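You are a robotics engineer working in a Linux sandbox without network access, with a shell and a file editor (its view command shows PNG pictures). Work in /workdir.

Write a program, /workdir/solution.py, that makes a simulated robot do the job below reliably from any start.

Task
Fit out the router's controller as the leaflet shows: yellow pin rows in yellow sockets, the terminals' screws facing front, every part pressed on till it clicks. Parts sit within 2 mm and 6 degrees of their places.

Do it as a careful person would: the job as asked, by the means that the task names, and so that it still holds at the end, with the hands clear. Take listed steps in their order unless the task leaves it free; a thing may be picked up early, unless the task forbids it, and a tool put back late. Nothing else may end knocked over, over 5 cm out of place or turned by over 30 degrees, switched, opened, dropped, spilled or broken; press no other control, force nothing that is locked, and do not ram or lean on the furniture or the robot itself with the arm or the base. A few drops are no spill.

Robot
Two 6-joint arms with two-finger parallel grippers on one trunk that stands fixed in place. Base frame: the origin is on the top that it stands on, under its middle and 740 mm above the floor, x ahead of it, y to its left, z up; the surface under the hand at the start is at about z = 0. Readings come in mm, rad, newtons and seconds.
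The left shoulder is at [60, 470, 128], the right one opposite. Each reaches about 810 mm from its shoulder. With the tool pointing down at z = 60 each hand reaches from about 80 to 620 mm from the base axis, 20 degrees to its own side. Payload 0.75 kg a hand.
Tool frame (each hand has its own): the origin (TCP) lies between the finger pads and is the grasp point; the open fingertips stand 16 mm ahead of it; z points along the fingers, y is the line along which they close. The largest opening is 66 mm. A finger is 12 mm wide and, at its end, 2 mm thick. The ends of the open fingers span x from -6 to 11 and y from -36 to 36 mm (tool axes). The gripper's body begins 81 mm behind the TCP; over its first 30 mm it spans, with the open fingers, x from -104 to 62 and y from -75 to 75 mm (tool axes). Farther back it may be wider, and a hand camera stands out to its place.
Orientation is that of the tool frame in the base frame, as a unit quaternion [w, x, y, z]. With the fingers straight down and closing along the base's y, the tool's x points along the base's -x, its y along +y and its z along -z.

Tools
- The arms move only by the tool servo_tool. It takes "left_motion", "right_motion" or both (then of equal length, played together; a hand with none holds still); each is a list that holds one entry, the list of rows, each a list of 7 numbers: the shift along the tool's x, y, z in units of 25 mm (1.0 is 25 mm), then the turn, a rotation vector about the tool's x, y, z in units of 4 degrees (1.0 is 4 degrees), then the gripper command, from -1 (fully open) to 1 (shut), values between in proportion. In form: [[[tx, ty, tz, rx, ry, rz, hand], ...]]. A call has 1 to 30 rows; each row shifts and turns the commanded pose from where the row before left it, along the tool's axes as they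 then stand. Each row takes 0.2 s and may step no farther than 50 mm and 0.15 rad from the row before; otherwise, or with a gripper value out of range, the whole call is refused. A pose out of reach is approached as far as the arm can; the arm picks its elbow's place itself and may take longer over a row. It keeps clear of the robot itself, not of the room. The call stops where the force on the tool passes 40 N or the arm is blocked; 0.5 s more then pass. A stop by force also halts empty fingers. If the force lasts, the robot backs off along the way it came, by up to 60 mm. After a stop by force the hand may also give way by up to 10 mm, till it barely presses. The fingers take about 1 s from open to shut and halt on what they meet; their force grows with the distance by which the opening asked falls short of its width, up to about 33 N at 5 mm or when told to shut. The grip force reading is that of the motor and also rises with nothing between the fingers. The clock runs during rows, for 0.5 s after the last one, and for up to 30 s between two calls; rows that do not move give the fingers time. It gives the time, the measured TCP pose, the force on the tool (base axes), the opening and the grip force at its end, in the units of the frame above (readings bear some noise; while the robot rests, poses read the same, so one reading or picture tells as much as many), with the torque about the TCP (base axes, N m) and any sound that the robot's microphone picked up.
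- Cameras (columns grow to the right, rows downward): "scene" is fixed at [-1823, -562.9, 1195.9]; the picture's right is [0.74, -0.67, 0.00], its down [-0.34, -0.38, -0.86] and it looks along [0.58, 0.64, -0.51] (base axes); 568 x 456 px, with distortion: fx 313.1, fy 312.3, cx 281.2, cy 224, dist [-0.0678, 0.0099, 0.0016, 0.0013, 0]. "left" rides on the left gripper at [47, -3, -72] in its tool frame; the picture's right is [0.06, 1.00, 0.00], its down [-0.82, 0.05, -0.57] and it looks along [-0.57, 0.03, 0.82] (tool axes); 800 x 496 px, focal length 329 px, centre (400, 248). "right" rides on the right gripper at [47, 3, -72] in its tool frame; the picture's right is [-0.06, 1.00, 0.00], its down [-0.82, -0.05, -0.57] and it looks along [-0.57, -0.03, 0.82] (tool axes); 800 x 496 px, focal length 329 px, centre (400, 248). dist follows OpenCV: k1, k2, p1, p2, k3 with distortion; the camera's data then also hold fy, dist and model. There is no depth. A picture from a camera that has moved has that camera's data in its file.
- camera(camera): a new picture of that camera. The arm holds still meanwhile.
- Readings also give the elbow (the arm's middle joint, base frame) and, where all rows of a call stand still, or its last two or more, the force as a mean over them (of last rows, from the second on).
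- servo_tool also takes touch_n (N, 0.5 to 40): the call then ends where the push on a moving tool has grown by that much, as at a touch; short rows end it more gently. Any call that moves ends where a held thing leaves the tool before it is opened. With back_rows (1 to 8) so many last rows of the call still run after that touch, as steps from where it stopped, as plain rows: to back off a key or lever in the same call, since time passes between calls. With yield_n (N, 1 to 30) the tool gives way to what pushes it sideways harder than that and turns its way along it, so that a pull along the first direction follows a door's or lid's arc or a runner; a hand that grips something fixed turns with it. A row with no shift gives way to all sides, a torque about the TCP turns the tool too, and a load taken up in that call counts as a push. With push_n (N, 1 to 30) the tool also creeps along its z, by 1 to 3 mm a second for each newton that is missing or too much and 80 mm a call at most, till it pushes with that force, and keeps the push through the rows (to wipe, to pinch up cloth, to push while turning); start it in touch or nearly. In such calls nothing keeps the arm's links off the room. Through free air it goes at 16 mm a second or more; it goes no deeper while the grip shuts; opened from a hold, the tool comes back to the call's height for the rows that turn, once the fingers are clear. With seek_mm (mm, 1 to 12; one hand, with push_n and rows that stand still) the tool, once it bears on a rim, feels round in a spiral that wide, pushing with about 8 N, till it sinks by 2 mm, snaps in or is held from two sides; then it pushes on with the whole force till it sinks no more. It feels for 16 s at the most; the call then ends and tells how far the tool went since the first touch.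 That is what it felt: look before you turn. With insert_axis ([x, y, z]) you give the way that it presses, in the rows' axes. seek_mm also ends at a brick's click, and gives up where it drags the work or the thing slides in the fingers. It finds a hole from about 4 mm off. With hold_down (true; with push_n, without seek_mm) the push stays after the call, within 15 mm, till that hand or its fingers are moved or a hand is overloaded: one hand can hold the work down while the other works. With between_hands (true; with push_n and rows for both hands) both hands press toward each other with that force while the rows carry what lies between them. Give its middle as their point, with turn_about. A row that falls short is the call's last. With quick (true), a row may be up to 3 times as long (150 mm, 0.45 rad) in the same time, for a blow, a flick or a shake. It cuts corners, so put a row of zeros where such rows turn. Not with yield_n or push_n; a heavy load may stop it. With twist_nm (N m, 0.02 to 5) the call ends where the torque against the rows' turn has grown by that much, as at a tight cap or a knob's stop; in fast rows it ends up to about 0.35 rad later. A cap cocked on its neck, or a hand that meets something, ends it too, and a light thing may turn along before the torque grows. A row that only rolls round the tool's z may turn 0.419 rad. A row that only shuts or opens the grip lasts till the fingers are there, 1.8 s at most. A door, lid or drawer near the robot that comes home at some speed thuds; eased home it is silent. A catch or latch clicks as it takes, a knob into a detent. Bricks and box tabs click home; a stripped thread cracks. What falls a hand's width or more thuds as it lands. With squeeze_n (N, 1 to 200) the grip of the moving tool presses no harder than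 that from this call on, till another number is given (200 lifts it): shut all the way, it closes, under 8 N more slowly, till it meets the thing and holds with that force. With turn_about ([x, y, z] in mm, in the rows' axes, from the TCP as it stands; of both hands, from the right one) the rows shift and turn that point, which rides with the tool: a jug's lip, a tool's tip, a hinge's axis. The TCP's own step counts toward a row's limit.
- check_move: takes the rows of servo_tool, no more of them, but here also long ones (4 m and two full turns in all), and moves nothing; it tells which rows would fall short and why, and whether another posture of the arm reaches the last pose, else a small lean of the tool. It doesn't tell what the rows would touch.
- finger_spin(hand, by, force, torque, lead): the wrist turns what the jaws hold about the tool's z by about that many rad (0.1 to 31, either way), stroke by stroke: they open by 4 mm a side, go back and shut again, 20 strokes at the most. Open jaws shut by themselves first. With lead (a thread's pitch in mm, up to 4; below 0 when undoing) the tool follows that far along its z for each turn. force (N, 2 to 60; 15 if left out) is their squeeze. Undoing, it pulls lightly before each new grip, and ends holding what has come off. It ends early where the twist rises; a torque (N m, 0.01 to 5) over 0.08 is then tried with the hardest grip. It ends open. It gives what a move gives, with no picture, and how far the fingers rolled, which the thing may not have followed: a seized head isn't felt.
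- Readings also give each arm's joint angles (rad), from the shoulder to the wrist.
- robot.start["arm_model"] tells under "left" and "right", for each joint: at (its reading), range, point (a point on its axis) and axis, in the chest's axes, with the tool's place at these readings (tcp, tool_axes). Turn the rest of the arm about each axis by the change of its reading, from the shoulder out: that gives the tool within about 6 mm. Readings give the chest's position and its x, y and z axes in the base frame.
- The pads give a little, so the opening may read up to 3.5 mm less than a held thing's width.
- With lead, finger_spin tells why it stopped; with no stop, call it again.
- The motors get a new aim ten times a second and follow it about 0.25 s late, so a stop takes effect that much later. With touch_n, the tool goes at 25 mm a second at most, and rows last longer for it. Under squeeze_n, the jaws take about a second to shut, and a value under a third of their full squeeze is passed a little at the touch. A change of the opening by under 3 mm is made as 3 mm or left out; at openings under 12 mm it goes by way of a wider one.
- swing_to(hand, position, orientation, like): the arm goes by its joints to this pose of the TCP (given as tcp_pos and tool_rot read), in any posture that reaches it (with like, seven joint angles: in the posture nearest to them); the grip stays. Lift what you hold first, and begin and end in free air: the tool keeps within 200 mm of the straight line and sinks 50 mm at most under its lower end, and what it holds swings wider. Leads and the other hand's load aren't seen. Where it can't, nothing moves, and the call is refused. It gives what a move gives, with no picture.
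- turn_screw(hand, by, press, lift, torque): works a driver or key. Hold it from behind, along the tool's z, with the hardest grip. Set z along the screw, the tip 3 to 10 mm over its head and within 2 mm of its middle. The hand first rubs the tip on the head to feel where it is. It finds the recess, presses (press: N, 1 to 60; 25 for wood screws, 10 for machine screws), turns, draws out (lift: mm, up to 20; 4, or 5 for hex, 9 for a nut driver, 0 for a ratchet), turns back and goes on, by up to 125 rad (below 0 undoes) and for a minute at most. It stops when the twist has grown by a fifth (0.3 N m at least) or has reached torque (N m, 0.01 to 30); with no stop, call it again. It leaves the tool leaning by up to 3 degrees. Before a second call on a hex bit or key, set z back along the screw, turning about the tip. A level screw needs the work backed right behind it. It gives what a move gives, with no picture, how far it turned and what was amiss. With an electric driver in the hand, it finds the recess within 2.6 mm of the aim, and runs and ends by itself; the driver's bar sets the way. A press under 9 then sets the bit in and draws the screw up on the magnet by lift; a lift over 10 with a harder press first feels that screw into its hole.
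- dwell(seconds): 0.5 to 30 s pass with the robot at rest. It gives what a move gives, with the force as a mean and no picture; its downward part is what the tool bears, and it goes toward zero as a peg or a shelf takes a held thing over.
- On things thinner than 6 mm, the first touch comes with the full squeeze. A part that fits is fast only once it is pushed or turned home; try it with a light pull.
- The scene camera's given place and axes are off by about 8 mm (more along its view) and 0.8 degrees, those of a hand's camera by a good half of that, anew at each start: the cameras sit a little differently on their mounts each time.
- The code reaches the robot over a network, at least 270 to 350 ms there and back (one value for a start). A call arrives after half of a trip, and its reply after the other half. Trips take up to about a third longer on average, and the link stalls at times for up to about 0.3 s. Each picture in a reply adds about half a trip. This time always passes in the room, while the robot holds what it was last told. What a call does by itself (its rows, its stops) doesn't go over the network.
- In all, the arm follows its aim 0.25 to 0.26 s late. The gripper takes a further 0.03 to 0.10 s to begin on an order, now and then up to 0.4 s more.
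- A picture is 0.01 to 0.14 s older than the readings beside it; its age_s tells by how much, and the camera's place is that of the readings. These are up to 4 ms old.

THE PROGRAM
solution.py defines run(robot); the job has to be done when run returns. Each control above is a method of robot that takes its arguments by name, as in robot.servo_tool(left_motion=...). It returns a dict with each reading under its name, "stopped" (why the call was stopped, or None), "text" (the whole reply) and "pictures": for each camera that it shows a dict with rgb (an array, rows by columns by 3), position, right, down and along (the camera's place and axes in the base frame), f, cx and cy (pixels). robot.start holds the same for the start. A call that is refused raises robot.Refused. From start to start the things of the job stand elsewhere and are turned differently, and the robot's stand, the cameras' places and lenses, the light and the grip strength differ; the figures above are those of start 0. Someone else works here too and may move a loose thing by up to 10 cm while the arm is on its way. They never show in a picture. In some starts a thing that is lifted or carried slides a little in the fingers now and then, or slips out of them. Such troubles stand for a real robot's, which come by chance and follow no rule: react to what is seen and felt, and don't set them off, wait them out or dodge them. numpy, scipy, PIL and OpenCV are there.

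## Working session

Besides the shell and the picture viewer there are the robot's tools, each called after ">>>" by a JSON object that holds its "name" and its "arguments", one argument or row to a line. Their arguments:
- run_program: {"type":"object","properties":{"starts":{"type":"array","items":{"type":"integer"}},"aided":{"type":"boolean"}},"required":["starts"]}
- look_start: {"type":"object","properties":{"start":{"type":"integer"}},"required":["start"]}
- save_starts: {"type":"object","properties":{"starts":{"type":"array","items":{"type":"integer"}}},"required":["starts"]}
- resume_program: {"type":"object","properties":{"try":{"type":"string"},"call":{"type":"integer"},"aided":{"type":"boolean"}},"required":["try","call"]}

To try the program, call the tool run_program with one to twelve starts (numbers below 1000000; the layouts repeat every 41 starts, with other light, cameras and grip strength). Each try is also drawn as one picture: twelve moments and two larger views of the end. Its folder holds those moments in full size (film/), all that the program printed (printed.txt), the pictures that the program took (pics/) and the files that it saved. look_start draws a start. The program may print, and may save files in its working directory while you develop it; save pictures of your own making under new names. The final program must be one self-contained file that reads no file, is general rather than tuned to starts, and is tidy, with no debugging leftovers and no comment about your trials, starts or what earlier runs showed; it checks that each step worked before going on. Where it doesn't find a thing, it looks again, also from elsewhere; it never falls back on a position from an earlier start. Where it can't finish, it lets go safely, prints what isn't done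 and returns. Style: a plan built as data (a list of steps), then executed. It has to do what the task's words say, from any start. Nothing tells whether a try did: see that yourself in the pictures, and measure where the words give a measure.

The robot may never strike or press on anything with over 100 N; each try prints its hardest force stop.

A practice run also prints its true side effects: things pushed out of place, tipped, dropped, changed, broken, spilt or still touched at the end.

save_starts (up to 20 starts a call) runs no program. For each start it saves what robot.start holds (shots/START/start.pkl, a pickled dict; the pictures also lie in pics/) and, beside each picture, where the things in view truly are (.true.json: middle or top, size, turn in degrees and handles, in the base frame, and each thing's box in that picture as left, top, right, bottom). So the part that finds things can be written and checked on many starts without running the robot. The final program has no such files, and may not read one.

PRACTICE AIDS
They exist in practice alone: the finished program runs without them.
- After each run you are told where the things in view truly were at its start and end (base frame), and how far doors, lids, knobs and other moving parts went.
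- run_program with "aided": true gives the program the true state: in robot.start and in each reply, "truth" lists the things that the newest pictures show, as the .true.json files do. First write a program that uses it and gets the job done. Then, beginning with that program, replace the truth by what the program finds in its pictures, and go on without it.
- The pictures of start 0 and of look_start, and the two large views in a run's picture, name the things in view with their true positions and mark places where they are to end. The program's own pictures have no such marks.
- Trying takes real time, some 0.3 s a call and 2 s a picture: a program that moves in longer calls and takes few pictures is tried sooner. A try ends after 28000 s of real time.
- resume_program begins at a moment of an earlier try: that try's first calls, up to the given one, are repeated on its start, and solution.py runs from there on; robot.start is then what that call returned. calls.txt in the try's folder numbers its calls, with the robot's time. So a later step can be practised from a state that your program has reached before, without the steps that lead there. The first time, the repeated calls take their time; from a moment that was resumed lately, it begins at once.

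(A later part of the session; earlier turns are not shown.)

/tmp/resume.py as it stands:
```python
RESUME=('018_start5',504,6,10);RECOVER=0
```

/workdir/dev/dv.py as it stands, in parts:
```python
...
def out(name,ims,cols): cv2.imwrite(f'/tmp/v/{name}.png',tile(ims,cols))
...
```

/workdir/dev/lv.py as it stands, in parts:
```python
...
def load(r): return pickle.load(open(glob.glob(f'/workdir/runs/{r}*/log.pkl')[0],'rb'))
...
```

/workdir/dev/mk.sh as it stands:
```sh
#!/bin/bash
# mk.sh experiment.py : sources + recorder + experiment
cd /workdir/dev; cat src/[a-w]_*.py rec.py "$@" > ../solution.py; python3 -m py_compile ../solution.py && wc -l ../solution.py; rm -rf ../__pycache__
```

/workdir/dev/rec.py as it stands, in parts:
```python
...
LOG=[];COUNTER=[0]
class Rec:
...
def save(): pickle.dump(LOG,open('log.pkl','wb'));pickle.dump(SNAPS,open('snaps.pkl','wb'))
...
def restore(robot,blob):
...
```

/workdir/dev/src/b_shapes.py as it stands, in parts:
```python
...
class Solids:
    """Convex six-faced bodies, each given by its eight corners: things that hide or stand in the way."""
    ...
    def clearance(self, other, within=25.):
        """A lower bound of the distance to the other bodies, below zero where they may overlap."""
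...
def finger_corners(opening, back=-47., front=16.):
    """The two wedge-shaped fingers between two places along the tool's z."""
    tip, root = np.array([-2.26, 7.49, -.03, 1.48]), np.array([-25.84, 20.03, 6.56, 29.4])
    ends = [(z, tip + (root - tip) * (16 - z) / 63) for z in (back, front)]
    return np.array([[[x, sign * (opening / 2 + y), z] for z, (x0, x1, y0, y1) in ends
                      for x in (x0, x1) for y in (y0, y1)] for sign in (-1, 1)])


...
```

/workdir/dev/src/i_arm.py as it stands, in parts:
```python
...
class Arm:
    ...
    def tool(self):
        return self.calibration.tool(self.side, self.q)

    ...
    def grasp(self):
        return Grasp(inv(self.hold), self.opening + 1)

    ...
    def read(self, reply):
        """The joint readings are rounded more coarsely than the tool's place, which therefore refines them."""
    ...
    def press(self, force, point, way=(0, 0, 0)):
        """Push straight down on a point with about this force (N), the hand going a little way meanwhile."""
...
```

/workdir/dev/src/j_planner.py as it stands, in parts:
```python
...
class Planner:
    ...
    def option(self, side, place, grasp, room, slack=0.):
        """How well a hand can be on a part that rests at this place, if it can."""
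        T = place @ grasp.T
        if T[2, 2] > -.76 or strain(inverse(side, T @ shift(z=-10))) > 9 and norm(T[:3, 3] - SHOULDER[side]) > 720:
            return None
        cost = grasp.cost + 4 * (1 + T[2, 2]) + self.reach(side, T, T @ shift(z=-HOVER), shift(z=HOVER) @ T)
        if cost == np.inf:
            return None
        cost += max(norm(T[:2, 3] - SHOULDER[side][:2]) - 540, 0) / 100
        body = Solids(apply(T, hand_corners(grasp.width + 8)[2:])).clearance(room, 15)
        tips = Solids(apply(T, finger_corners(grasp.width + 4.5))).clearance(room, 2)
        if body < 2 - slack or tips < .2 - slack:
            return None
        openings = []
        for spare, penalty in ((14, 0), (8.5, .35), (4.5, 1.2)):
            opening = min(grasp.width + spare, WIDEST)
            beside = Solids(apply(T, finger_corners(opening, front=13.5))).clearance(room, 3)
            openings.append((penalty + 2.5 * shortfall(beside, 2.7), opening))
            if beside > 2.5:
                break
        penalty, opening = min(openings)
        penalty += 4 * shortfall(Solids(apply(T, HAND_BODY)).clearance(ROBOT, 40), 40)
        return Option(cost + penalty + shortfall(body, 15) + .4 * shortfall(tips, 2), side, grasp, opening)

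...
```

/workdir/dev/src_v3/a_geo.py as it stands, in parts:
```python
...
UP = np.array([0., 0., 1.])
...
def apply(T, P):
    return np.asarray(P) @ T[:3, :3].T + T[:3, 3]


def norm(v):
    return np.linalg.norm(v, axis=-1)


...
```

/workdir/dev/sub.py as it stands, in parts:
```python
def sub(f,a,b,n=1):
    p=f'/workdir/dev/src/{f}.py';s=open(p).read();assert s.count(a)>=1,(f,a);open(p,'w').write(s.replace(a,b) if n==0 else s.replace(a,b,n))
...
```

```bash
cd /workdir/dev; cat src/k_cell.py src/m_plan.py src/x_run.py; cat e9.py rec.py; cat s.sh res.sh
```

```text
# ---------------------------------------------------------------- looking and moving

SURVEY = [(430, 280, 280, 0, 0), (300, 250, 280, 0, 0), (170, 250, 280, 0, -8), (220, 300, 260, -150, 0), (260, 170, 250, -80, 0)]
SEARCH = [np.array([x, y, 0.]) for x in (70, 260, 460) for y in (-380, -190, 0, 190, 380)]
UPRIGHT = np.cos(np.radians(7))
EDGE_ON = 6.  # a hand's own camera tells little about a part that is thinner than this
ASSEMBLY = Shape(board_pieces() + [(*p[:2], p[2] + 16, p[3], p[4] + 41.2, *p[5:]) for p in cover_pieces()], 2.5)


def along(T, covariance):
    """A covariance given in a frame's own axes, in the outer ones."""
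    B = np.kron(np.eye(2), T[:3, :3])
    return B @ covariance @ B.T


class Cell:
    """The robot at its table: gets its hands to places and finds things."""

    def __init__(self, robot):
        self.scene = Scene()
        self.arms = {side: Arm(robot, side, self.scene.calibration) for side in SHOULDER}
        self.planner = Planner(self.scene, self.arms)
        self.searched = []

    def other(self, arm):
        return self.arms[OTHER[arm.side]]

    def look(self, arm, masking=True):
        shot, other = arm.shoot(), self.other(arm)
        shot.develop(self.scene.greys[arm.side])
        self.scene.place(shot, other.bodies(other.q) if masking else NOTHING)
        return shot

    def park(self, arm):
        if gap(arm.tool, home(arm.side))[0] > 25:
            self.travel(arm, home(arm.side), False)

    def travel(self, arm, goal, make_way=True):
        """Take an arm through free air to a tool pose or to joint readings."""
        q = goal if goal.ndim == 1 else self.scene.calibration.joints(arm.side, goal)
        if q is None:
            raise Trouble(f'the {arm.side} arm does not reach')
        if make_way:
            self.park(self.other(arm))
        if not arm.sure:
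            arm.settle()
        for via in self.planner.route(arm, q):
            arm.sweep(via)

    def survey(self):
        """Look the table over with both hands, calibrate the arms and find the parts."""
        scene, shots = self.scene, []
        for arm in sorted(self.arms.values(), key=lambda arm: -abs(arm.tool[1, 3])):
            self.travel(arm, shift(z=15) @ home(arm.side), False)
        for side, arm in self.arms.items():
            sign, own = np.sign(SHOULDER[side][1]), []
            for x, y, z, yaw, tilt in SURVEY:
                self.travel(arm, inverse(side, pose(rz(sign * yaw) @ ry(-tilt) @ DOWN, (x, sign * y, z))))
                own.append(arm.shoot())
                DEBUG('survey', own[-1])
            self.park(arm)
            scene.greys[side] = table_grey([shot.rgb for shot in own])
            for shot in own:
                shot.develop(scene.greys[side])
            scene.mounts[side] = fit_fingers(np.max([shot.image for shot in own], 0), arm.mount, arm.opening)[0]
            shots += own
        scene.calibrate(shots)
        if scene.fixture('board') is None:
            raise Trouble('the board is not in sight')
        scene.find_leaflet(shots)
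        for shot in shots:
            scene.notice(shot)
        DEBUG('surveyed', None, scene=scene)

    def find(self, kind):
        """The likeliest loose part of a kind; if none is known, the table is searched, from where one was last missed."""
        missed = [part.centre * [1, 1, 0] for part in self.scene.mistaken if part.kind is kind][-1:]
        for _ in range(2 * len(SEARCH)):
            if self.scene.loose(kind):
                return min(self.scene.loose(kind), key=lambda part: part.failures - part.trust)

            def lines(point):
                return [line for other, place, line in self.searched if other is kind and norm(place - point) < 40]

            point = min(missed + SEARCH, key=lambda point: (len(lines(point)), norm(point - (missed or [[260, 0, 0]])[0])))
            self.searched.append((kind, point, UP))
            try:
                arm, q, line = self.planner.view(point, [250], lines(point))
            except Trouble:
                continue
            self.searched[-1] = kind, point, line
            arm.width = WIDEST
            self.travel(arm, q)
            shot = self.look(arm)
            self.scene.notice(shot, .25)
            DEBUG('search', shot, scene=self.scene)
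        raise Trouble(f'no {kind.name} is to be found')

    def observe(self, part, lines):
        """Bring a hand to where it has a good view of a part, from a direction that is not among these yet."""
        arm, q, line = self.planner.view(part.centre, [235 if part.kind.name == 'cover' else 150], lines, part)
        lines.append(line)
        arm.width = WIDEST
        self.travel(arm, q)
        return arm

    def examine(self, part):
        """Look closely at a part, from other sides if need be, till its pose is certain."""
        scene, kind, lines, keyed = self.scene, part.kind, [], 'terminal' in part.kind.name
        part.trust = part.facing = 0.
        for _ in range(4):
            shot = self.look(self.observe(part, lines))
            seen = scene.locate(kind, shot, part.centre, part.T, 4)
            DEBUG('examine', shot, kind=kind, seen=seen, before=part.T)
            if seen.trust > max(part.trust - .1, .4):
                if keyed and gap(seen.T @ pose(rz(180)), part.T)[1] < 20:
                    seen.T = seen.T @ pose(rz(180))
                part.facing *= gap(seen.T, part.T)[1] < 20
                part.update(seen)
                if keyed:
                    part.face(shot)
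                    DEBUG('facing', None, facing=part.facing)
            if part.trust > .62 and (part.facing > 1 or not keyed):
                break
            if part.trust == 0 and seen.trust < .1 * len(lines):
                break
        if part.trust == 0:
            scene.parts.remove(part)
            scene.mistaken.append(part)
        for neighbour in scene.loose():
            if neighbour is not part and norm(neighbour.centre - part.centre) < 75 and neighbour.distance > 200:
                seen = scene.locate(neighbour.kind, shot, neighbour.centre, neighbour.T)
                if seen.trust > .45:
                    neighbour.update(seen)
        scene.notice(shot, .42)
        if part not in scene.parts:
            raise Trouble(f'the {kind.name} is not where it was')
        if part.T[2, 2] > UPRIGHT:
            part.T = nudge(part.T, np.r_[0, 0, 0, lean(part.T)], part.centre)

    def refind(self, arm, shot, covariance, others, swings=True):
        """A sighting of a held part that may have slid, or swung about the line between the fingertips."""
        seen = self.scene.follow(arm.part, shot, covariance, 5, others)
        if seen.trust < .4 and swings:
            turns = [rot(np.radians(a) * arm.tool[:3, 1]) for a in range(-90, 91, 6)]
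            swung = self.scene.follow(arm.part, shot, covariance, 14, others, turns)
            seen = swung if swung.trust > seen.trust + .15 else seen
        return seen

    def inspect(self, arm, shot=None, others=NOTHING, fresh=False):
        """Measure how a freshly taken part sits in the fingers; later, change that only if it has clearly slid or swung."""
        part, shot = arm.part, shot or self.look(arm, masking=False)
        part.T, points = shot.tool @ arm.hold, part.kind.hull.reshape(-1, 3)
        firm = along(shot.tool, spread([.6, .4, .6], [1, 1.5, 1]) if fresh else spread(.03, .1))
        seen = Sighting(part.kind, shot, part.T, firm, None, others, 4)
        loose = along(shot.tool, spread([1, .4, 1], [1, 5, 1])) + spread([0, 0, 2], 0)
        slid = self.refind(arm, shot, loose, others, arm.opening > EDGE_ON)
        moved = norm(shot.pixels(apply(slid.T, points)) - shot.pixels(apply(seen.T, points))).max()
        gain = slid.score / max(seen.score, 1)
        if moved > 2 and slid.score > seen.score + .12 * abs(seen.score):
            seen, fresh = slid, True
        DEBUG('inspect', shot, kind=part.kind, seen=seen, before=part.T, px=moved, gain=gain)
        if seen.trust < .15 and arm.opening > EDGE_ON:
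            raise Trouble(f'the {part.kind.name} is not in the hand as expected')
        if fresh:
            part.T, arm.hold = seen.T, inv(shot.tool) @ seen.T

    def sight_board(self, shot, part, board):
        """Fit the board to a picture that shows a part at it: its pose, and the bodies on it that may hide the part."""
        scene = self.scene
        rest = [other for other in scene.parts if other is not part]
        covers = [other for other in rest if other.seat and other.kind.name == 'cover']
        hulls = np.concatenate([other.hull for other in scene.parts if other not in covers])
        before = board
        board, _, edges = shot.fit(ASSEMBLY if covers else BOARD, board, spread(3, 1), (10, 7, 5, 3, 2, 2), hulls)
        DEBUG('board', shot, T=board, before=before, edges=edges, covered=bool(covers))
        if edges < .35:
            raise Trouble('the board is not clearly seen')
        fixed = board @ inv(scene.fixture('board'))
        alike = [apply(fixed, other.hull) for other in rest if set(other.kind.colours) & set(part.kind.colours)]
        shot.plain[scene.board_mask(shot, part.kind, board) | shot.covered(np.concatenate([NOTHING] + alike), 3)] = .08
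        return board, np.concatenate([apply(board, BOARD_HULL)] + [apply(fixed, other.hull) for other in rest if other.seat])

    def post(self, arm):
        """Bring the other hand to where it sees the held part and the board from the side; None if it can't get there."""
        try:
            watcher, q, _ = self.planner.view(arm.part.centre - 8 * UP, (190, 230, 270, 320), [], arm.part, arm)
            watcher.width = WIDEST
            self.travel(watcher, q, False)
        except Trouble:
            return None
        return watcher

    def witness(self, watcher, arm, board):
        """Put a hold right by what the other hand sees, mainly along the holding hand's own line of sight."""
        part, shot = arm.part, self.look(watcher, masking=False)
        hand = apply(arm.tool, np.concatenate([finger_outline(arm.opening + 1), HAND_BODY]))
        self.scene.place(shot, hand)
        there, others = self.sight_board(shot, part, self.scene.fixture('board'))
        across = there @ inv(board)
        self.scene.place(shot, apply(across, hand))
        part.T = across @ part.T
        covariance = spread([.4 if arm.opening > EDGE_ON else 1.5, .3, 2], [1, 4, 1])
        seen = self.refind(arm, shot, along(arm.tool @ pose(ry(-28)), covariance), others, arm.opening < EDGE_ON)
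        DEBUG('witness', shot, kind=part.kind, seen=seen, before=part.T)
        part.T = inv(across) @ (seen.T if seen.trust > .25 else part.T)
        arm.hold = inv(arm.tool) @ part.T

    def gauge(self, arm, option, board, watcher):
        """The board's pose as an arm has to take it, and how far the held part's lower corners are from their places."""
        part = arm.part
        part.T = arm.tool @ arm.hold
        if part.kind.name != 'cover' or not watcher:
            shot = self.look(arm)
            board, others = self.sight_board(shot, part, board)
            if arm.opening > EDGE_ON or not watcher:
                self.inspect(arm, shot, others)
        if watcher:
            self.witness(watcher, arm, board)
        miss = apply(inv(board @ option.seat.T) @ part.T, part.kind.foot) - apply(option.twin, part.kind.foot)
        DEBUG('gauge', None, miss=miss.mean(0), worst=norm(miss[:, :2]).max(), tilt=np.ptp(miss[:, 2]))
        return board, miss

    def check(self, arm, part):
        """How far a part in its socket is above its place, and its slope along its x and y; None if it isn't seen there."""
        scene, shot, middle = self.scene, self.look(arm), part.kind.shape.middle
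        part.T = scene.goal(part.socket)
        try:
            board, others = self.sight_board(shot, part, scene.fixture('board'))
        except Trouble:
            return None
        ideal = part.T = board @ part.socket.seat.T @ part.socket.twin
        seen = scene.follow(part, shot, spread([.25, .25, 3], [4, 4, 1]), 4, others)
        DEBUG('check', shot, kind=part.kind, seen=seen, before=part.T)
        part.T, stands = scene.goal(part.socket), inv(ideal) @ seen.T
        moved = apply(stands, middle) - middle
        return np.r_[moved[2], stands[2, :2]] if seen.trust > .3 and norm(moved[:2]) < 2.5 else None


# ---------------------------------------------------------------- the plan, in the leaflet's order

PLAN = [
    ('fit the stepper drivers', Fitter.fit, ['driver']),
    ('fit the processor module', Fitter.fit, ['module']),
    ('fit the relay', Fitter.fit, ['relay']),
    ('fit the fuse', Fitter.fit, ['fuse']),
    ('fit the motor terminals', Fitter.fit, ['motor terminal']),
    ('fit the power terminal', Fitter.fit, ['power terminal']),
    ('check the parts on the board', Fitter.review, []),
    ('fit the cover', Fitter.fit, ['cover']),
    ('fit the fan', Fitter.fit, ['fan']),
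    ('fit the speed knob', Fitter.fit, ['knob']),
]


def run(robot):
    fitter, steps = Fitter(robot), list(PLAN)
    try:
        fitter.survey()
        while steps:
            name, action, arguments = steps[0]
            action(fitter, *arguments)
            print(f'Done: {name}.')
            steps.pop(0)
    except Trouble as trouble:
        print(f'Giving up: {trouble}.')
    fitter.withdraw()
    if steps:
        print('Not done: ' + ', '.join(name for name, _, _ in steps) + '.')
import os,sys,traceback
def run(robot):
    robot=Rec(robot)
    if 'RESUME' in globals():
        COUNTER[0]=RESUME[1];fitter=restore(robot,pickle.load(open(f'/workdir/runs/{RESUME[0]}/snaps.pkl','rb'))[RESUME[1]])
    else: fitter=Fitter(robot)
    CELL.append(fitter);steps=list(PLAN);t0=time.time();bad=''
    try:
        try:
            if 'RESUME' in globals():
                if RECOVER: fitter.recover()
                steps=steps[RESUME[2]:RESUME[3]]
            else: fitter.survey()
            while steps:
                name,action,arguments=steps[0];action(fitter,*arguments);print(f'Done: {name}.');steps.pop(0)
        except Trouble as trouble:
            print(f'Giving up: {trouble}.')
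        fitter.withdraw()
        if steps: bad='Not done: ' + ', '.join(name for name, _, _ in steps) + '.';print(bad)
    except BaseException: bad='CRASH';print('CRASH',traceback.format_exc())
    finally: save();print('calls',COUNTER[0],'real',round(time.time()-t0),'cpu',round(time.process_time()));print('#'*3000+bad[:60])

# ---- dev recorder
import pickle, time
LOG=[];COUNTER=[0]
class Rec:
    def __init__(s,robot): s.r=robot; s.start=robot.start; s.Refused=robot.Refused; LOG.append(dict(kind='start',o={k:v for k,v in robot.start.items() if k!='pictures'}))
    def __getattr__(s,n):
        f=getattr(s.r,n)
        def g(**k):
            if CELL: SNAPS[COUNTER[0]]=snapshot(CELL[0])
            t=time.time(); o=f(**k); COUNTER[0]+=1
            LOG.append(dict(kind=n,args=k,o={a:b for a,b in o.items() if a!='pictures'},real=time.time()-t,call=COUNTER[0],cpu=time.process_time())); return o
        return g
def note(**k): LOG.append(dict(kind='note',**k))
def save(): pickle.dump(LOG,open('log.pkl','wb'));pickle.dump(SNAPS,open('snaps.pkl','wb'))
CELL=[];SNAPS={}
def snapshot(c):
    sc=c.scene
    return pickle.dumps(dict(terms=sc.calibration.terms,marks=sc.calibration.marks,scene={k:v for k,v in vars(sc).items() if k not in('calibration','parts','mistaken')},
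        parts=[{**vars(p),'kind':p.kind.name,'seat':SEATS.index(p.seat) if p.seat else None,'socket':(SEATS.index(p.socket.seat),p.socket.twin) if p.socket else None} for p in sc.parts],
        arms={s:{**{k:v for k,v in vars(a).items() if k not in('robot','calibration')},'part':sc.parts.index(a.part) if a.part in sc.parts else None} for s,a in c.arms.items()}))
def restore(robot,blob):
    d=pickle.loads(blob);c=Fitter.__new__(Fitter);c.searched=[];sc=c.scene=Scene();sc.calibration.terms=d['terms'];sc.calibration.marks=d['marks'];vars(sc).update(d['scene']);c.arms={}
    for v in d['parts']:
        p=Part.__new__(Part);vars(p).update(v);p.kind=KINDS[v['kind']];p.seat=None if v['seat'] is None else SEATS[v['seat']];sc.parts.append(p);p.tamps=v.get('tamps',0);p.socket=None
        k=v.get('socket') or (p.seat and (v['seat'],inv(sc.fixture('board')@p.seat.T)@p.T))
        if k: p.socket=Option(0,0,Grasp(EYE,0),0);p.socket.seat,p.socket.twin=SEATS[k[0]],k[1]
    for s,v in d['arms'].items():
        a=c.arms[s]=Arm.__new__(Arm);vars(a).update(v);a.robot=robot;a.calibration=sc.calibration;a.part=None if v['part'] is None else sc.parts[v['part']]
    c.planner=Planner(sc,c.arms);return c
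def f6(T): return np.r_[T[:3,3],np.degrees(rotvec(T))].round(1).tolist()
def DEBUG(tag,shot,**k):
    e=dict(kind='debug',tag=tag,call=COUNTER[0]);txt=''
    if shot is not None: e.update(side=shot.side,q=shot.q,opening=shot.opening,tool=shot.tool,camera=shot.camera,bodies=shot.bodies)
    for a,b in k.items():
        if a=='seen': e.update(T=b.T,trust=b.trust,covariance=b.covariance);txt+=f' trust {b.trust:.2f} share {b.share:.2f}'
        elif a=='kind': e['name']=b.name;txt+=' '+b.name
        elif a=='scene':
            e.update(mounts=b.mounts,greys=b.greys,terms={s:x.copy() for s,x in b.calibration.terms.items()},marks={s:x.copy() for s,x in b.calibration.marks.items()},leaflet=b.leaflet,parts=[(p.kind.name,p.T,p.trust) for p in b.parts])
            txt+=f" board {b.calibration.marks['board'].round(2)} "+' '.join(f'{p.kind.name[:3]}{p.centre.round().astype(int).tolist()}{p.trust:.2f}' for p in b.parts).replace(', ',',')
        else:
            e[a]=b
            if a not in('before','T','covariance'): txt+=f' {a} {np.round(b,2).tolist() if isinstance(b,(float,np.ndarray,np.floating)) else b}'
    if 'before' in e:
        F=shot.tool if tag in('inspect','close_in') else np.eye(4);m=KINDS[e['name']].shape.middle if 'name' in e else np.zeros(3);x=offset(e['T'],e['before'],m)
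        txt+=f" moved {np.r_[x[:3]@F[:3,:3],np.degrees(x[3:]@F[:3,:3])].round(1).tolist()}"
    LOG.append(e)
    if tag not in('survey','follow'): print(COUNTER[0],tag+txt,flush=True)
#!/bin/bash
python3 chk.py $1; python3 sm.py $1 | sed -E 's/ \[[a-z]{3} -?[0-9.]+ [0-3]\]//g; s/ !calls.*//; s/ ok / /g; s/\[-?[0-9]+,-?[0-9]+,-?[0-9]+\]\/[0-9]+//' | grep -v -E '^[0-9]+ [a-z]+ [lr] ([0-9]+pass )?[0-9]+seat (g[0-6] F[0-9]+|[0-9]+tamp g0 F[0-9]+) *$' | tr '\n' ';' | sed 's/;==/\n==/g'; echo
#!/bin/bash
# res.sh RUN call firststep laststep [recover]
cd /workdir/dev; echo "RESUME=('$1',$2,$3,$4);RECOVER=${5:-0}" > /tmp/resume.py; ./mk.sh /tmp/resume.py e9.py
```

```bash
cd /workdir/dev; cat src/d_models.py; grep -n "def finger_corners" -A22 src/*.py | head -60; cat t76.py; cat tr2.py
```

```text
# ---------------------------------------------------------------- the kit (board frame: x away from the robot, y left)

def board_pieces():
    pieces = [box('board', 0, 0, 123.9, 189.9, 4.4, 10), box('teal', 0, 0, 133.5, 199.4, 0, 4.4),
              box('teal', 0, 0, 59.3, 228, 0, 2.5), box('black', -5, -41, 6.3, 21.1, 10, 18.1),
              box('metal', -5, -74, 11.8, 11.8, 10, 21.5), disc('metal', -5, -74, 4.45, 21.5, 44.9),
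              disc('metal', -5, -74, 3, 44.9, 57.6)]
    for y in (46, 0, -46):
        pieces += [box('yellow', 34, y + 6.35, 23, 4.1, 10, 18.1), box('black', 34, y - 6.35, 23, 4.1, 10, 18.1),
                   disc('metal', 34, y, 2.85, 10, 15.9)]
    for side, colour in ((-1, 'yellow'), (1, 'black')):
        pieces += [box(colour, -5 + side * 7.62, 8, 4.1, 40.8, 10, 18.1),
                   box('black', -5, 66 + side * 7.62, 15.3, 4.1, 10, 18.1)]
        for x in (-21, 53):
            pieces += [disc('gold', x, side * 91, 3.9, 10, 41.2), disc('gold', x, side * 91, 2.1, 41.2, 47.1)]
    for y, long, colour in ((68, 24.35, 'green'), (24, 24.35, 'green'), (-20, 24.35, 'green'), (-66, 18.35, 'orange')):
        pieces.append(box(colour, -55.2, y, 1.8, long, 10, 18.6))
        for side in (-1, 1):
            pieces += [box(colour, -50, y + side * (long / 2 - .9), 12.2, 1.8, 10, 18.6),
                       box(colour, -44.8, y + side * (long / 4 + 1.03), 1.8, long / 2 - 2.06, 10, 18.6)]
    return pieces


def pin_rows(along, spacing, length, top, colours):
    """Two headers with their pins, running along x or y."""
    pieces = []
    for side, colour in zip((1, -1), colours):
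        for material, long, wide, z in ((colour, length, 2.55, (6.1, top)), ('pins', length - 1.7, .8, (0, 6.1))):
            pieces.append(box(material, 0, side * spacing, long, wide, *z) if along == 'x'
                          else box(material, side * spacing, 0, wide, long, *z))
    return pieces


def driver_pieces():
    return (pin_rows('x', 6.35, 20.1, 8.6, ('yellow', 'black'))
            + [box('purple', 0, 0, 20.25, 15.3, 8.6, 10.17), box('yellow', 0, 7.1, 20.1, 1.1, 10.17, 10.5),
               box('metal', 0, 0, 14.2, 11.1, 10.17, 13.2), box('shade', 0, 0, 13, 10.9, 13.2, 13.3)]
            + [box('metal', i * 3.23, 0, 1.28, 11.1, 13.2, 21.96) for i in range(-2, 3)]
            + [box('shade', i * 3.21, 0, 1.34, 10.9, 13.2, 21.85) for i in range(-2, 3)])


def module_pieces():
    return (pin_rows('y', 7.62, 38.1, 8.8, ('black', 'yellow'))
            + [box('red', 0, 0, 17.9, 44.2, 8.8, 10.27), box('yellow', -8.1, 0, 1.8, 38.1, 10.27, 10.95),
               box('metal', 0, -4.4, 13.1, 23.2, 10.27, 15.9), box('metal', 0, 18.1, 7.35, 8, 10.27, 14.4)])


def relay_pieces():
    return pin_rows('x', 7.62, 12.6, 9.3, ('black', 'black')) + [box('blue', 0, 0, 15.5, 19.6, 9.3, 23.95)]


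def fuse_pieces():
    return ([box('yellow', 0, 0, 4, 19, 6.6, 16.85), box('yellow', 0, 0, 5.1, 19.1, 16.85, 19)]
            + [box('metal', 0, side * 4.6, .5, 5.3, 0, 6.6) for side in (-1, 1)])


def terminal_pieces(colour, length, screws):
    pieces = [box(colour, 0, 0, 11.85, length, 8.25, 21.85), box(colour, 0, 0, 7.6, length - 2.85, 0, 8.25),
              box(colour, 2.7, 0, 5.4, 2.3, 0, 8.25)]
    for y in screws:
        pieces += [box('black', 0, y, 4.2, 3.2, 21.8, 21.9), box('screw', -5.95, y, .3, 2.7, 13.8, 16.5)]
    return pieces


def cover_pieces():
    pieces = [box('cream', 0, 0, 87.9, 195.9, 0, 3), disc('hole', 0, 0, 16.9, 2.9, 3.05),
              disc('hole', -21, -74, 5.1, 2.9, 3.05)]
    for side in (-1, 1):
        pieces += [box('cream', side * 21.9, 0, 2.8, 46.6, 3, 14.9), box('cream', 0, side * 21.9, 46.6, 2.8, 3, 14.9)]
        pieces += [disc('hole', x, side * 91, 2.25, 2.9, 3.05) for x in (-37, 37)]
    return pieces


class Kind:
    """One sort of part: its shape, the boxes it may be gripped on (with a cost for each axis) and the boxes it fills.

    It is spotted by a patch of its colours of at least the given area (mm2); vivid is how well its colours
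    stand out at best. twins are the turns about its upright axis after which it fits its place as well.
    """

    def __init__(self, name, pieces, colours, area, vivid, pads, hull, twins=(0,), stands=False):
        self.name, self.colours, self.area, self.vivid, self.stands = name, colours, area, vivid, stands
        self.shape = Shape(pieces, max(1.2, np.max([piece[5:] for piece in pieces]) / 33))
        self.pads = [(axis, block(*extents), cost) for extents, costs in pads for axis, cost in costs.items()]
        self.hull = np.array([block(*extents) for extents in hull])
        self.twins = [pose(rz(a)) for a in twins]
        self.foot = self.hull[self.hull[..., 2] < .1]


def slab(length, width, bottom, top, y=0.):
    return (-length / 2, length / 2), (y - width / 2, y + width / 2), (bottom, top)


def terminal(name, colour, length, screws):
    body = slab(12, length, 8.2, 22)
    return Kind(name, terminal_pieces(colour, length, screws), (colour,), 70, .7, [(body, EITHER)],
                [body, slab(10.8, length - 2.85, 0, 8.2)])


EITHER, ACROSS_X = {0: 0, 1: 0}, {0: 0}
HEATSINK, DRIVER_PCB = slab(14.2, 11.1, 10.2, 22), slab(20.3, 15.3, 6.1, 10.2)
CAN, MODULE_PCB = slab(13.1, 23.2, 10.3, 16, -4.4), slab(18, 44.3, 6.1, 10.3)
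RELAY_BODY, FUSE_BODY, COLLAR = slab(15.6, 19.7, 9.2, 24), slab(5.1, 19.1, 6.6, 19), slab(46.6, 46.6, 3, 15)
FAN_BODY, KNOB_BODY = slab(40, 40, 0, 28), slab(20, 20, 0, 18)
KINDS = {kind.name: kind for kind in [
    Kind('module', module_pieces(), ('red',), 60, .4, [(CAN, ACROSS_X), (MODULE_PCB, ACROSS_X), (slab(18, 44.3, 8.8, 10.3), {1: 0})],
         [CAN, MODULE_PCB, slab(7.4, 8, 10.3, 14.4, 18.1), slab(16, 36.4, 0, 6.1)]),
    Kind('knob', [disc('red', 0, 0, 10, 0, 16.2), disc('red', 0, 0, 8.8, 16.2, 17.9)], ('red',), 100, .7, [(KNOB_BODY, ACROSS_X)], [KNOB_BODY], range(0, 360, 30), True),
    Kind('relay', relay_pieces(), ('blue',), 90, .6, [(RELAY_BODY, EITHER)], [RELAY_BODY, slab(12.6, 17.8, 0, 9.2)], (0, 180)),
    terminal('motor terminal', 'green', 22.7, (-7.58, -2.53, 2.53, 7.58)),
    terminal('power terminal', 'orange', 16.9, (-3.53, 3.53)),
    Kind('fuse', fuse_pieces(), ('yellow',), 90, .6, [(FUSE_BODY, EITHER)], [FUSE_BODY, slab(1, 14.5, 0, 6.6)], (0, 180)),
    Kind('driver', driver_pieces(), ('purple', 'yellow', 'gold'), 25, .3, [(HEATSINK, {0: 1.2, 1: 0}), (DRIVER_PCB, EITHER)],
         [HEATSINK, DRIVER_PCB, slab(18.6, 13.5, 0, 6.1)]),
    Kind('fan', [box('black', 0, 0, 39.7, 39.7, 0, 27.7), disc('cream', 0, 0, 7.7, 27.6, 27.8)], ('black',), 500, .4,
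         [(FAN_BODY, EITHER)], [FAN_BODY], (0, 90, 180, 270), True),
    Kind('cover', cover_pieces(), ('cream',), 3000, .45, [(COLLAR, EITHER)], [COLLAR, slab(88, 196, 0, 3)], stands=True),
]}

BOARD = Shape(board_pieces(), 2.)
MAT = Shape([box('mat', 0, 0, 170, 190, 0, 10), box('black', 0, -63, 7, 22, 10, 17)], 4.)
SHEET = Shape([box('cream', 0, 0, 1, 420, 0, 297)], 8.)
SHEET_LEAN = pose(ry(27))


class Seat:
    """Where a part's origin is on the board when it is pressed home, and how far above that it first touches."""

    def __init__(self, kind, x, y, z, entry):
        self.kind, self.T, self.entry = KINDS[kind], shift(x, y, z), entry


SEATS = [*(Seat('driver', 34, y, 12, 6.5) for y in (46, 0, -46)),
         Seat('module', -5, 8, 12, 6.5), Seat('relay', -5, 66, 12, 6.5), Seat('fuse', -5, -41, 11.5, 7),
         *(Seat('motor terminal', -50, y, 10.7, 8.2) for y in (68, 24, -20)), Seat('power terminal', -50, -66, 10.7, 8.2),
         Seat('cover', 16, 0, 41.2, 6), Seat('fan', 16, 0, 44.2, 12), Seat('knob', -5, -74, 46, 12)]
src/b_shapes.py:191:def finger_corners(opening, back=-47., front=16.):
src/b_shapes.py-192-    """The two wedge-shaped fingers between two places along the tool's z."""
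src/b_shapes.py-193-    tip, root = np.array([-2.26, 7.49, -.03, 1.48]), np.array([-25.84, 20.03, 6.56, 29.4])
src/b_shapes.py-194-    ends = [(z, tip + (root - tip) * (16 - z) / 63) for z in (back, front)]
src/b_shapes.py-195-    return np.array([[[x, sign * (opening / 2 + y), z] for z, (x0, x1, y0, y1) in ends
src/b_shapes.py-196-                      for x in (x0, x1) for y in (y0, y1)] for sign in (-1, 1)])
src/b_shapes.py-197-
src/b_shapes.py-198-
src/b_shapes.py-199-def finger_outline(opening):
src/b_shapes.py-200-    knuckles = [[-2.5, side * (opening / 2 + 17), -54] + CORNERS * [24.5, 12, 14.5] for side in (-1, 1)]
src/b_shapes.py-201-    return np.concatenate([finger_corners(opening), knuckles])
src/b_shapes.py-202-
src/b_shapes.py-203-
src/b_shapes.py-204-HAND_BODY = np.array([block((-36, 36), (-78, 78), (-115, -58)), block((30, 69), (-19, 19), (-95, -53)),
src/b_shapes.py-205-                      block((-112, -30), (-32, 32), (-150, -73)), block((-44, 44), (-44, 44), (-240, -110))])
src/b_shapes.py-206-
src/b_shapes.py-207-
src/b_shapes.py-208-@functools.lru_cache(None)
src/b_shapes.py-209-def hand_corners(opening):
src/b_shapes.py-210-    """The hand for keeping clear of things: the two fingers as they are, then the rest with a margin."""
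src/b_shapes.py-211-    return np.concatenate([finger_corners(opening), finger_outline(opening + 4)[2:], HAND_BODY])
src/b_shapes.py-212-
src/b_shapes.py-213-
# final foot heights of the seated parts over all runs
from dv import *
import collections
F=collections.defaultdict(list)
for d in sorted(sum((glob.glob(f'/workdir/runs/{a}*') for a in sys.argv[1:]),[])):
    L=pickle.load(open(d+'/log.pkl','rb'));S=[e for e in L if e['kind']=='debug' and e['tag']=='surveyed'];c=Calibration();c.marks=S[0]['marks'];B=c.mark('board');H={}
    for e in L:
        o=e.get('o')
        if isinstance(o,dict) and isinstance(o.get('truth'),list):
            for t in o['truth']:
                p=apply(inv(B),np.array(t['centre']))
                for i,s in enumerate(SEATS):
                    if s.kind.name in t['name'] and norm(p[:2]-s.T[:2,3])<9 and p[2]<70: H[i]=(t['centre'][2]+sum(t['foot_top_z']))/3
    for i,v in H.items(): F[SEATS[i].kind.name].append(round(v,1))
for k,v in F.items(): print(k,sorted(collections.Counter(v).items()))
# tr2.py run name from to : readings, joints and truth at every call
from dv import *
L=load(sys.argv[1]);name=sys.argv[2];a,b=map(int,sys.argv[3:5]);q0=None
for e in L:
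    if 'call' in e and isinstance(e.get('o'),dict) and a<=e['call']<=b and e['kind']=='servo_tool':
        o=e['o'];s='left' if 'left_motion' in e['args'] else 'right';p=np.array(o[s+'_tcp_pos']);t=[(t['centre'],t['yaw'],t['tilt']) for t in o.get('truth',[]) if name in t['name'] and norm(t['centre']-p)<50]
        q=np.delete(o[s+'_joint angles'],2)*SIGNS[s];q0=q if q0 is None else q0
        print(e['call'],s[0],o[s+'_tcp_pos'],'F',o[s+'_force'],'dq',((q-q0)*1000).round().astype(int),str(t).replace('.0','').replace(' ',''),o.get('heard',''),(o['stopped'] or '')[:20])
```

```bash
cd /workdir/dev; export OMP_NUM_THREADS=1 OPENBLAS_NUM_THREADS=1; cat > ed_tmp.py <<'E'
from sub import *
sub('j_planner.py',"tips = Solids(apply(T, finger_corners(grasp.width + 4.5))).clearance(room, 2)","tips = Solids([apply(T, finger) for spare in (0, 4.5) for finger in finger_corners(grasp.width + spare)]).clearance(room, 2)")
E
cat sub.py; python3 ed_tmp.py; ls ../runs | tail -14; python3 tr2.py 023_start10 driver 84 100; cat t75.py; cat tr.py
```

```text
def sub(f,a,b,n=1):
    p=f'/workdir/dev/src/{f}.py';s=open(p).read();assert s.count(a)>=1,(f,a);open(p,'w').write(s.replace(a,b) if n==0 else s.replace(a,b,n))
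def between(f,a,b,new):
    p=f'/workdir/dev/src/{f}.py';s=open(p).read();i=s.index(a);j=s.index(b,i) if b else len(s);open(p,'w').write(s[:i]+new+s[j:])
020_start5
021_start5
022_start1
022_start2
022_start4
022_start6
022_start7
022_start8
023_start10
023_start11
023_start12
023_start13
023_start14
023_start9
85 r [304.0, -4.8, 53.7] F [-4.4, -6.7, -2.6] dq [0 0 0 0 0 0] [([302,-4,34],-90,0)]  
86 r [304.7, -4.5, 48.1] F [2.1, 2.3, 9.9] dq [ -2   7   5   2 -12   2] [([302,-4,29],-90,0)]  
88 r [302.1, -4.5, 50.6] F [-3.4, -5.7, -3.3] dq [ 1  4  4  2 -3  4] [([300,-4,31],-90,1)]  
89 r [303.9, -4.7, 47.9] F [2.6, 4.2, 8.1] dq [  0   7   7   0 -12   6] [([301,-4,29],-90,0)]  
91 r [304.1, -4.5, 47.2] F [-0.5, 0.5, 13.3] dq [  0   7   9   0 -15   4] [([302,-4,28],-90,0)]  
92 r [303.8, -4.6, 45.2] F [0.9, 1.5, 17.5] dq [  0  11   9   2 -17   2] [([301,-4,26],-90,1)]  
93 r [303.6, -4.5, 41.1] F [2.8, 6.4, 23.2] dq [  0  16  14   2 -26   2] [([301,-4,22],-90,1)] snap 
94 r [303.6, -4.5, 40.5] F [-1.1, 1.4, 0.1] dq [  0  18  12   4 -24   2] [([301,-4,21],-90,1)]  
95 r [303.7, -4.4, 40.7] F [0.4, 0.9, 0.4] dq [  0  18  12   4 -24   2] [([301,-4,21],-90,1)]  
96 r [304.6, -4.2, 78.5] F [-1.7, -5.6, -2.3] dq [ -2 -14 -59   4  79   2] []  
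98 r [279.0, -384.7, 270.4] F [0.7, -0.6, 0.9] dq [ -740 -1073   683    12   393  -738] []  
99 l [123.4, 281.4, 66.3] F [1.1, 2.1, -1.3] dq [-2343 -1101  1416    -5  -389 -1303] []  
# truth history of the seated parts: centre z / tilt / top, when changed
from dv import *
for d in sorted(glob.glob(f'/workdir/runs/{sys.argv[1]}*')):
    L=pickle.load(open(d+'/log.pkl','rb'));S=[e for e in L if e['kind']=='debug' and e['tag']=='surveyed'];c=Calibration();c.marks=S[0]['marks'];B=c.mark('board');H={}
    for e in L:
        o=e.get('o')
        if isinstance(o,dict) and isinstance(o.get('truth'),list):
            for t in o['truth']:
                p=apply(inv(B),np.array(t['centre']))
                for i,s in enumerate(SEATS):
                    if s.kind.name in t['name'] and norm(p[:2]-s.T[:2,3])<9 and p[2]<70:
                        v=(t['centre'][2],t['tilt'],*t['foot_top_z']);h=H.setdefault(i,[])
                        if not h or h[-1][1]!=v: h.append((e.get('call'),v))
    for i in map(int,sys.argv[2:]): print(d[-7:],SEATS[i].kind.name,str(H[i][-6:]).replace('.0','').replace(' ',''))
# tr.py run name from to : truth and forces
from dv import *
L=load(sys.argv[1]);name=sys.argv[2];a,b=map(int,sys.argv[3:5]);last=None
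for e in L:
    if 'call' in e and isinstance(e.get('o'),dict) and a<=e['call']<=b:
        o=e['o']
        if e['kind']=='camera':
            t=[(t['centre'],t['yaw'],t['tilt']) for t in o.get('truth',[]) if name in t['name']] if isinstance(o.get('truth'),list) else o.get('truth');print(e['call'],'truth',str(t).replace('.0','').replace(' ',''))
        elif e['kind']=='servo_tool':
            s='left' if 'left_motion' in e['args'] else 'right';print(e['call'],s[0],len(e['args'][s+'_motion'][0]),o[s+'_tcp_pos'],'F',o[s+'_force'],'op',o[s+'_opening'],o[s+'_grip_force'],o.get('heard',''),(o['stopped'] or '')[:90])Traceback (most recent call last):
  File "/workdir/dev/ed_tmp.py", line 2, in <module>
    sub('j_planner.py',"tips = Solids(apply(T, finger_corners(grasp.width + 4.5))).clearance(room, 2)","tips = Solids([apply(T, finger) for spare in (0, 4.5) for finger in finger_corners(grasp.width + spare)]).clearance(room, 2)")
    ~~~^^^^^^^^^^^^^^^^^^^^^^^^^^^^^^^^^^^^^^^^^^^^^^^^^^^^^^^^^^^^^^^^^^^^^^^^^^^^^^^^^^^^^^^^^^^^^^^^^^^^^^^^^^^^^^^^^^^^^^^^^^^^^^^^^^^^^^^^^^^^^^^^^^^^^^^^^^^^^^^^^^^^^^^^^^^^^^^^^^^^^^^^^^^^^^^^^^^^^^^^^^^^^^^^^^^^^^^^^^^^^^^
  File "/workdir/dev/sub.py", line 2, in sub
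    p=f'/workdir/dev/src/{f}.py';s=open(p).read();assert s.count(a)>=1,(f,a);open(p,'w').write(s.replace(a,b) if n==0 else s.replace(a,b,n))
                                   ~~~~^^^
FileNotFoundError: [Errno 2] No such file or directory: '/workdir/dev/src/j_planner.py.py'
```

```bash
cd /workdir/dev; export OMP_NUM_THREADS=1 OPENBLAS_NUM_THREADS=1; sed -i "s/j_planner.py/j_planner/" ed_tmp.py; python3 ed_tmp.py; cat > t77.py <<'E'
# press histories: per push, force:tool z (rel. to the last), truth centre z
from dv import *
name=sys.argv[1]
for d in sorted(sum((glob.glob(f'/workdir/runs/{a}*') for a in sys.argv[2:]),[])):
    L=pickle.load(open(d+'/log.pkl','rb'));C={e['call']:e for e in L if 'call' in e and isinstance(e.get('o'),dict)};cur=None;rows=[]
    for e in L:
        if e['kind']!='debug': continue
        if e['tag'] in('SEAT','TAMP'): cur=e['name'];side=e['side'] if 'side' in e else None;tag=e['tag'][0]
        if e['tag']=='pressed' and cur==name:
            rows.append(e)
            if e['clicks']:
                k=0
                while k+1<len(rows) and rows[-k-2]['call']==rows[-k-1]['call']-1: k+=1
                calls=list(range(e['call']-k,e['call']+2));out=[]
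                for c in calls:
                    o=C[c]['o'];s='left' if 'left_motion' in C[c]['args'] else 'right';p=np.array(o[s+'_tcp_pos'])
                    t=[t for t in o.get('truth',[]) if name in t['name'] and norm(t['centre']-p)<45];t=sorted(t,key=lambda t:norm(t['centre'][:2]-p[:2]))
                    out.append((o[s+'_force'][2],p[2],t[0]['centre'][2] if t else np.nan))
                z=out[-1][1];print(d[-7:],tag,e['call'],' '.join(f'{f:.0f}N:{p-z:.1f}/{t:.0f}' for f,p,t in out))
                rows=[]
E
python3 t77.py driver 022 023
```

```text
_start1 S 64 11N:5.5/28 16N:3.7/26 24N:-0.1/23 -1N:0.0/23
_start1 S 109 10N:5.6/28 14N:4.0/27 18N:-0.2/23 -0N:0.0/23
_start1 S 154 10N:5.5/28 14N:3.7/27 21N:-0.2/23 -1N:0.0/23
_start2 S 61 9N:5.3/28 13N:3.5/27 21N:-0.5/23 -2N:0.0/23
_start2 S 105 9N:5.7/28 15N:3.8/26 26N:-0.5/23 -0N:0.0/23
_start2 S 152 11N:5.3/28 15N:3.2/26 24N:-0.5/23 1N:0.0/23
_start4 S 64 13N:4.7/28 12N:0.1/23 0N:0.0/23
_start4 T 130 11N:1.7/25 18N:-0.7/23 0N:0.0/23
_start4 S 186 11N:4.0/28 17N:2.1/26 25N:-0.2/24 0N:0.0/24
_start6 S 67 14N:5.6/28 14N:0.3/23 1N:0.0/23
_start6 T 127 11N:0.4/24 1N:0.0/24
_start6 S 213 8N:5.5/28 13N:4.1/27 23N:0.1/23 -0N:0.0/23
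_start7 S 68 11N:4.4/27 14N:0.0/23 -1N:0.0/23
_start7 S 131 9N:5.9/29 13N:0.2/23 2N:0.0/23
_start7 S 170 10N:4.7/28 12N:0.2/24 -0N:0.0/24
_start8 S 89 13N:4.0/27 12N:0.0/23 -3N:0.0/23
_start8 S 131 9N:5.8/28 16N:4.1/26 25N:-0.1/23 0N:0.0/23
_start8 S 176 9N:4.6/28 17N:3.3/26 21N:0.0/23 -0N:0.0/23
start10 S 93 13N:6.7/28 18N:4.7/26 23N:0.6/22 0N:0.0/21
start10 S 132 11N:4.0/28 13N:0.2/24 -0N:0.0/23
start10 S 178 9N:5.5/28 13N:3.3/26 25N:-0.4/23 -2N:0.0/23
start11 S 65 11N:5.3/28 17N:3.8/27 19N:-0.3/23 0N:0.0/23
start11 S 105 9N:5.7/28 15N:3.9/26 25N:-0.2/23 -2N:0.0/23
start11 S 155 10N:5.8/29 13N:3.8/27 23N:-0.2/23 -0N:0.0/23
start12 S 75 7N:7.2/28 13N:4.8/26 20N:0.7/22 -2N:0.0/21
start12 S 123 11N:4.7/28 11N:-0.2/23 -2N:0.0/23
start12 S 174 12N:5.7/28 17N:4.1/26 21N:0.4/23 -2N:0.0/22
start13 S 64 10N:3.1/27 17N:0.9/25 23N:0.7/24 -0N:0.0/24
start13 S 108 10N:5.6/28 16N:3.9/27 24N:-0.1/23 1N:0.0/23
start13 S 151 11N:5.4/28 15N:3.7/27 23N:-0.1/23 -5N:0.0/23
start14 S 65 9N:5.2/28 14N:3.0/26 25N:-0.7/23 1N:0.0/23
start14 S 116 9N:5.5/28 15N:4.0/27 20N:-0.4/23 0N:0.0/23
start14 S 177 13N:5.0/28 12N:0.0/23 -5N:0.0/23
_start9 T 81 9N:3.3/26 15N:-0.3/23 -2N:0.0/23
_start9 S 127 11N:6.1/29 16N:5.4/28 16N:-0.1/23 -4N:0.0/23
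_start9 S 169 10N:5.3/28 17N:4.7/28 20N:-0.2/23 -1N:0.0/23
```

```bash
cd /workdir/dev; cat > e10.py <<'E'
def run(robot):
    robot=Rec(robot);COUNTER[0]=RESUME[1];f=restore(robot,pickle.load(open(f'/workdir/runs/{RESUME[0]}/snaps.pkl','rb'))[RESUME[1]])
    arm=[a for a in f.arms.values() if a.part][0];part=arm.part;start=arm.tool[:3,3];point=apply(part.T,part.kind.shape.middle*UP)
    def show(tag):
        o=LOG[-1]['o'] if 'o' in LOG[-1] else LOG[-2]['o'];p=np.array(o[arm.side+'_tcp_pos']);t=[(t['centre'],t['yaw'],t['tilt'],t['foot_top_z']) for t in o.get('truth',[]) if part.kind.name in t['name'] and norm(t['centre']-p)<30]
        print(tag,o['time'],p,o[arm.side+'_force'],o.get('heard',''),t)
    for force in SEQ:
        if force=='d': arm.read(robot.dwell(seconds=1));show('dwell');continue
        moved=arm.tool[:3,3]-start
        arm.press(force,point,(-moved[0],-moved[1],-1) if force else (0,0,0));show(force)
    save();print('#'*3000)
E
echo "RESUME=('023_start10',92);SEQ=[23,'d','d','d','d',0,23,'d',29,'d',38,'d',0]" > /tmp/resume.py; ./mk.sh /tmp/resume.py e10.py
```

```text
2239 ../solution.py
```

>>> {"name": "resume_program", "arguments": {
  "try": "023_start10",
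  "call": 92,
  "aided": true
}}

```text
start 10: the program crashed; ended at 310 s after 9 calls; force stops 1, the hardest at 40 N; side effects: board driver is still touched; picture: runs/024_start10/film.png
truly, at the start (base frame, mm): stepper driver middle [260.0, 328.0, 11.0], turned 131.0 degrees; stepper driver middle [301.0, -27.0, 17.0], turned -179.0 degrees; processor module middle [402.0, -29.0, 8.0], turned 74.0 degrees; fuse middle [304.0, -205.0, 2.0], turned 69.0 degrees; motor terminal middle [301.0, 240.0, 16.0], turned 47.0 degrees; motor terminal middle [263.0, 126.0, 21.0], turned -114.0 degrees; cover middle [160.0, -260.0, 8.0], turned 153.0 degrees; fan middle [124.0, -28.0, 14.0], turned -85.0 degrees; speed knob middle [296.0, -323.0, 9.0], turned -66.0 degrees; controller leaflet middle [569.0, -65.0, 133.0], turned -93.0 degrees
truly, at the end (base frame, mm): stepper driver middle [301.0, -4.0, 21.0], turned -90.0 degrees; stepper driver middle [116.0, 120.0, 7.0], turned -132.0 degrees; processor module middle [402.0, -29.0, 8.0], turned 74.0 degrees; motor terminal middle [301.0, 240.0, 16.0], turned 47.0 degrees; motor terminal middle [263.0, 126.0, 21.0], turned -114.0 degrees; cover middle [160.0, -260.0, 8.0], turned 153.0 degrees; fan middle [124.0, -28.0, 14.0], turned -85.0 degrees; controller leaflet middle [569.0, -65.0, 133.0], turned -93.0 degrees
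23 293.5 [303.7  -4.5  40.9] [2.5, 4.4, 24.3] snap [([301.0, -4.0, 22.0], -90.0, 1, [11.0, 33.0])]
dwell 295.4 [303.5  -4.8  39.9] [1.5, 5.6, 25.5]  [([301.0, -4.0, 21.0], -90.0, 1, [10.0, 32.0])]
dwell 297.3 [303.5  -4.8  39.9] [0.8, 4.0, 26.3]  [([301.0, -4.0, 21.0], -90.0, 1, [10.0, 32.0])]
dwell 299.2 [303.5  -4.8  39.9] [0.2, 3.6, 24.7]  [([301.0, -4.0, 21.0], -90.0, 1, [10.0, 32.0])]
dwell 301.0 [303.5  -4.8  39.9] [1.5, 4.3, 25.0]  [([301.0, -4.0, 21.0], -90.0, 0, [10.0, 32.0])]
0 303.3 [303.5  -4.8  40.2] [0.3, 1.9, 1.5]  [([301.0, -4.0, 21.0], -90.0, 0, [10.0, 32.0])]
23 305.6 [303.5  -4.8  39.9] [-4.8, -9.2, 23.6]  [([301.0, -4.0, 21.0], -90.0, 0, [10.0, 32.0])]
dwell 307.5 [303.5  -4.8  39.9] [-4.1, -7.2, 24.8]  [([301.0, -4.0, 21.0], -90.0, 0, [10.0, 32.0])]
Traceback (most recent call last):
  File "solution.py", line 2238, in run
    arm.press(force,point,(-moved[0],-moved[1],-1) if force else (0,0,0));show(force)
    ~~~~~~~~~^^^^^^^^^^^^^^^^^^^^^^^^^^^^^^^^^^^^^^^^^^^^^^^^^^^^^^^^^^^^
  File "solution.py", line 1266, in press
    self.send([self.aim + t * (goal - self.aim) for t in (.3, .6, .85, 1, 1, 1, 1)])
    ~~~~~~~~~^^^^^^^^^^^^^^^^^^^^^^^^^^^^^^^^^^^^^^^^^^^^^^^^^^^^^^^^^^^^^^^^^^^^^^^
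  File "solution.py", line 1222, in send
    raise Trouble(f'the {self.side} arm was held up')
<run_path>.Trouble: the right arm was held up
```

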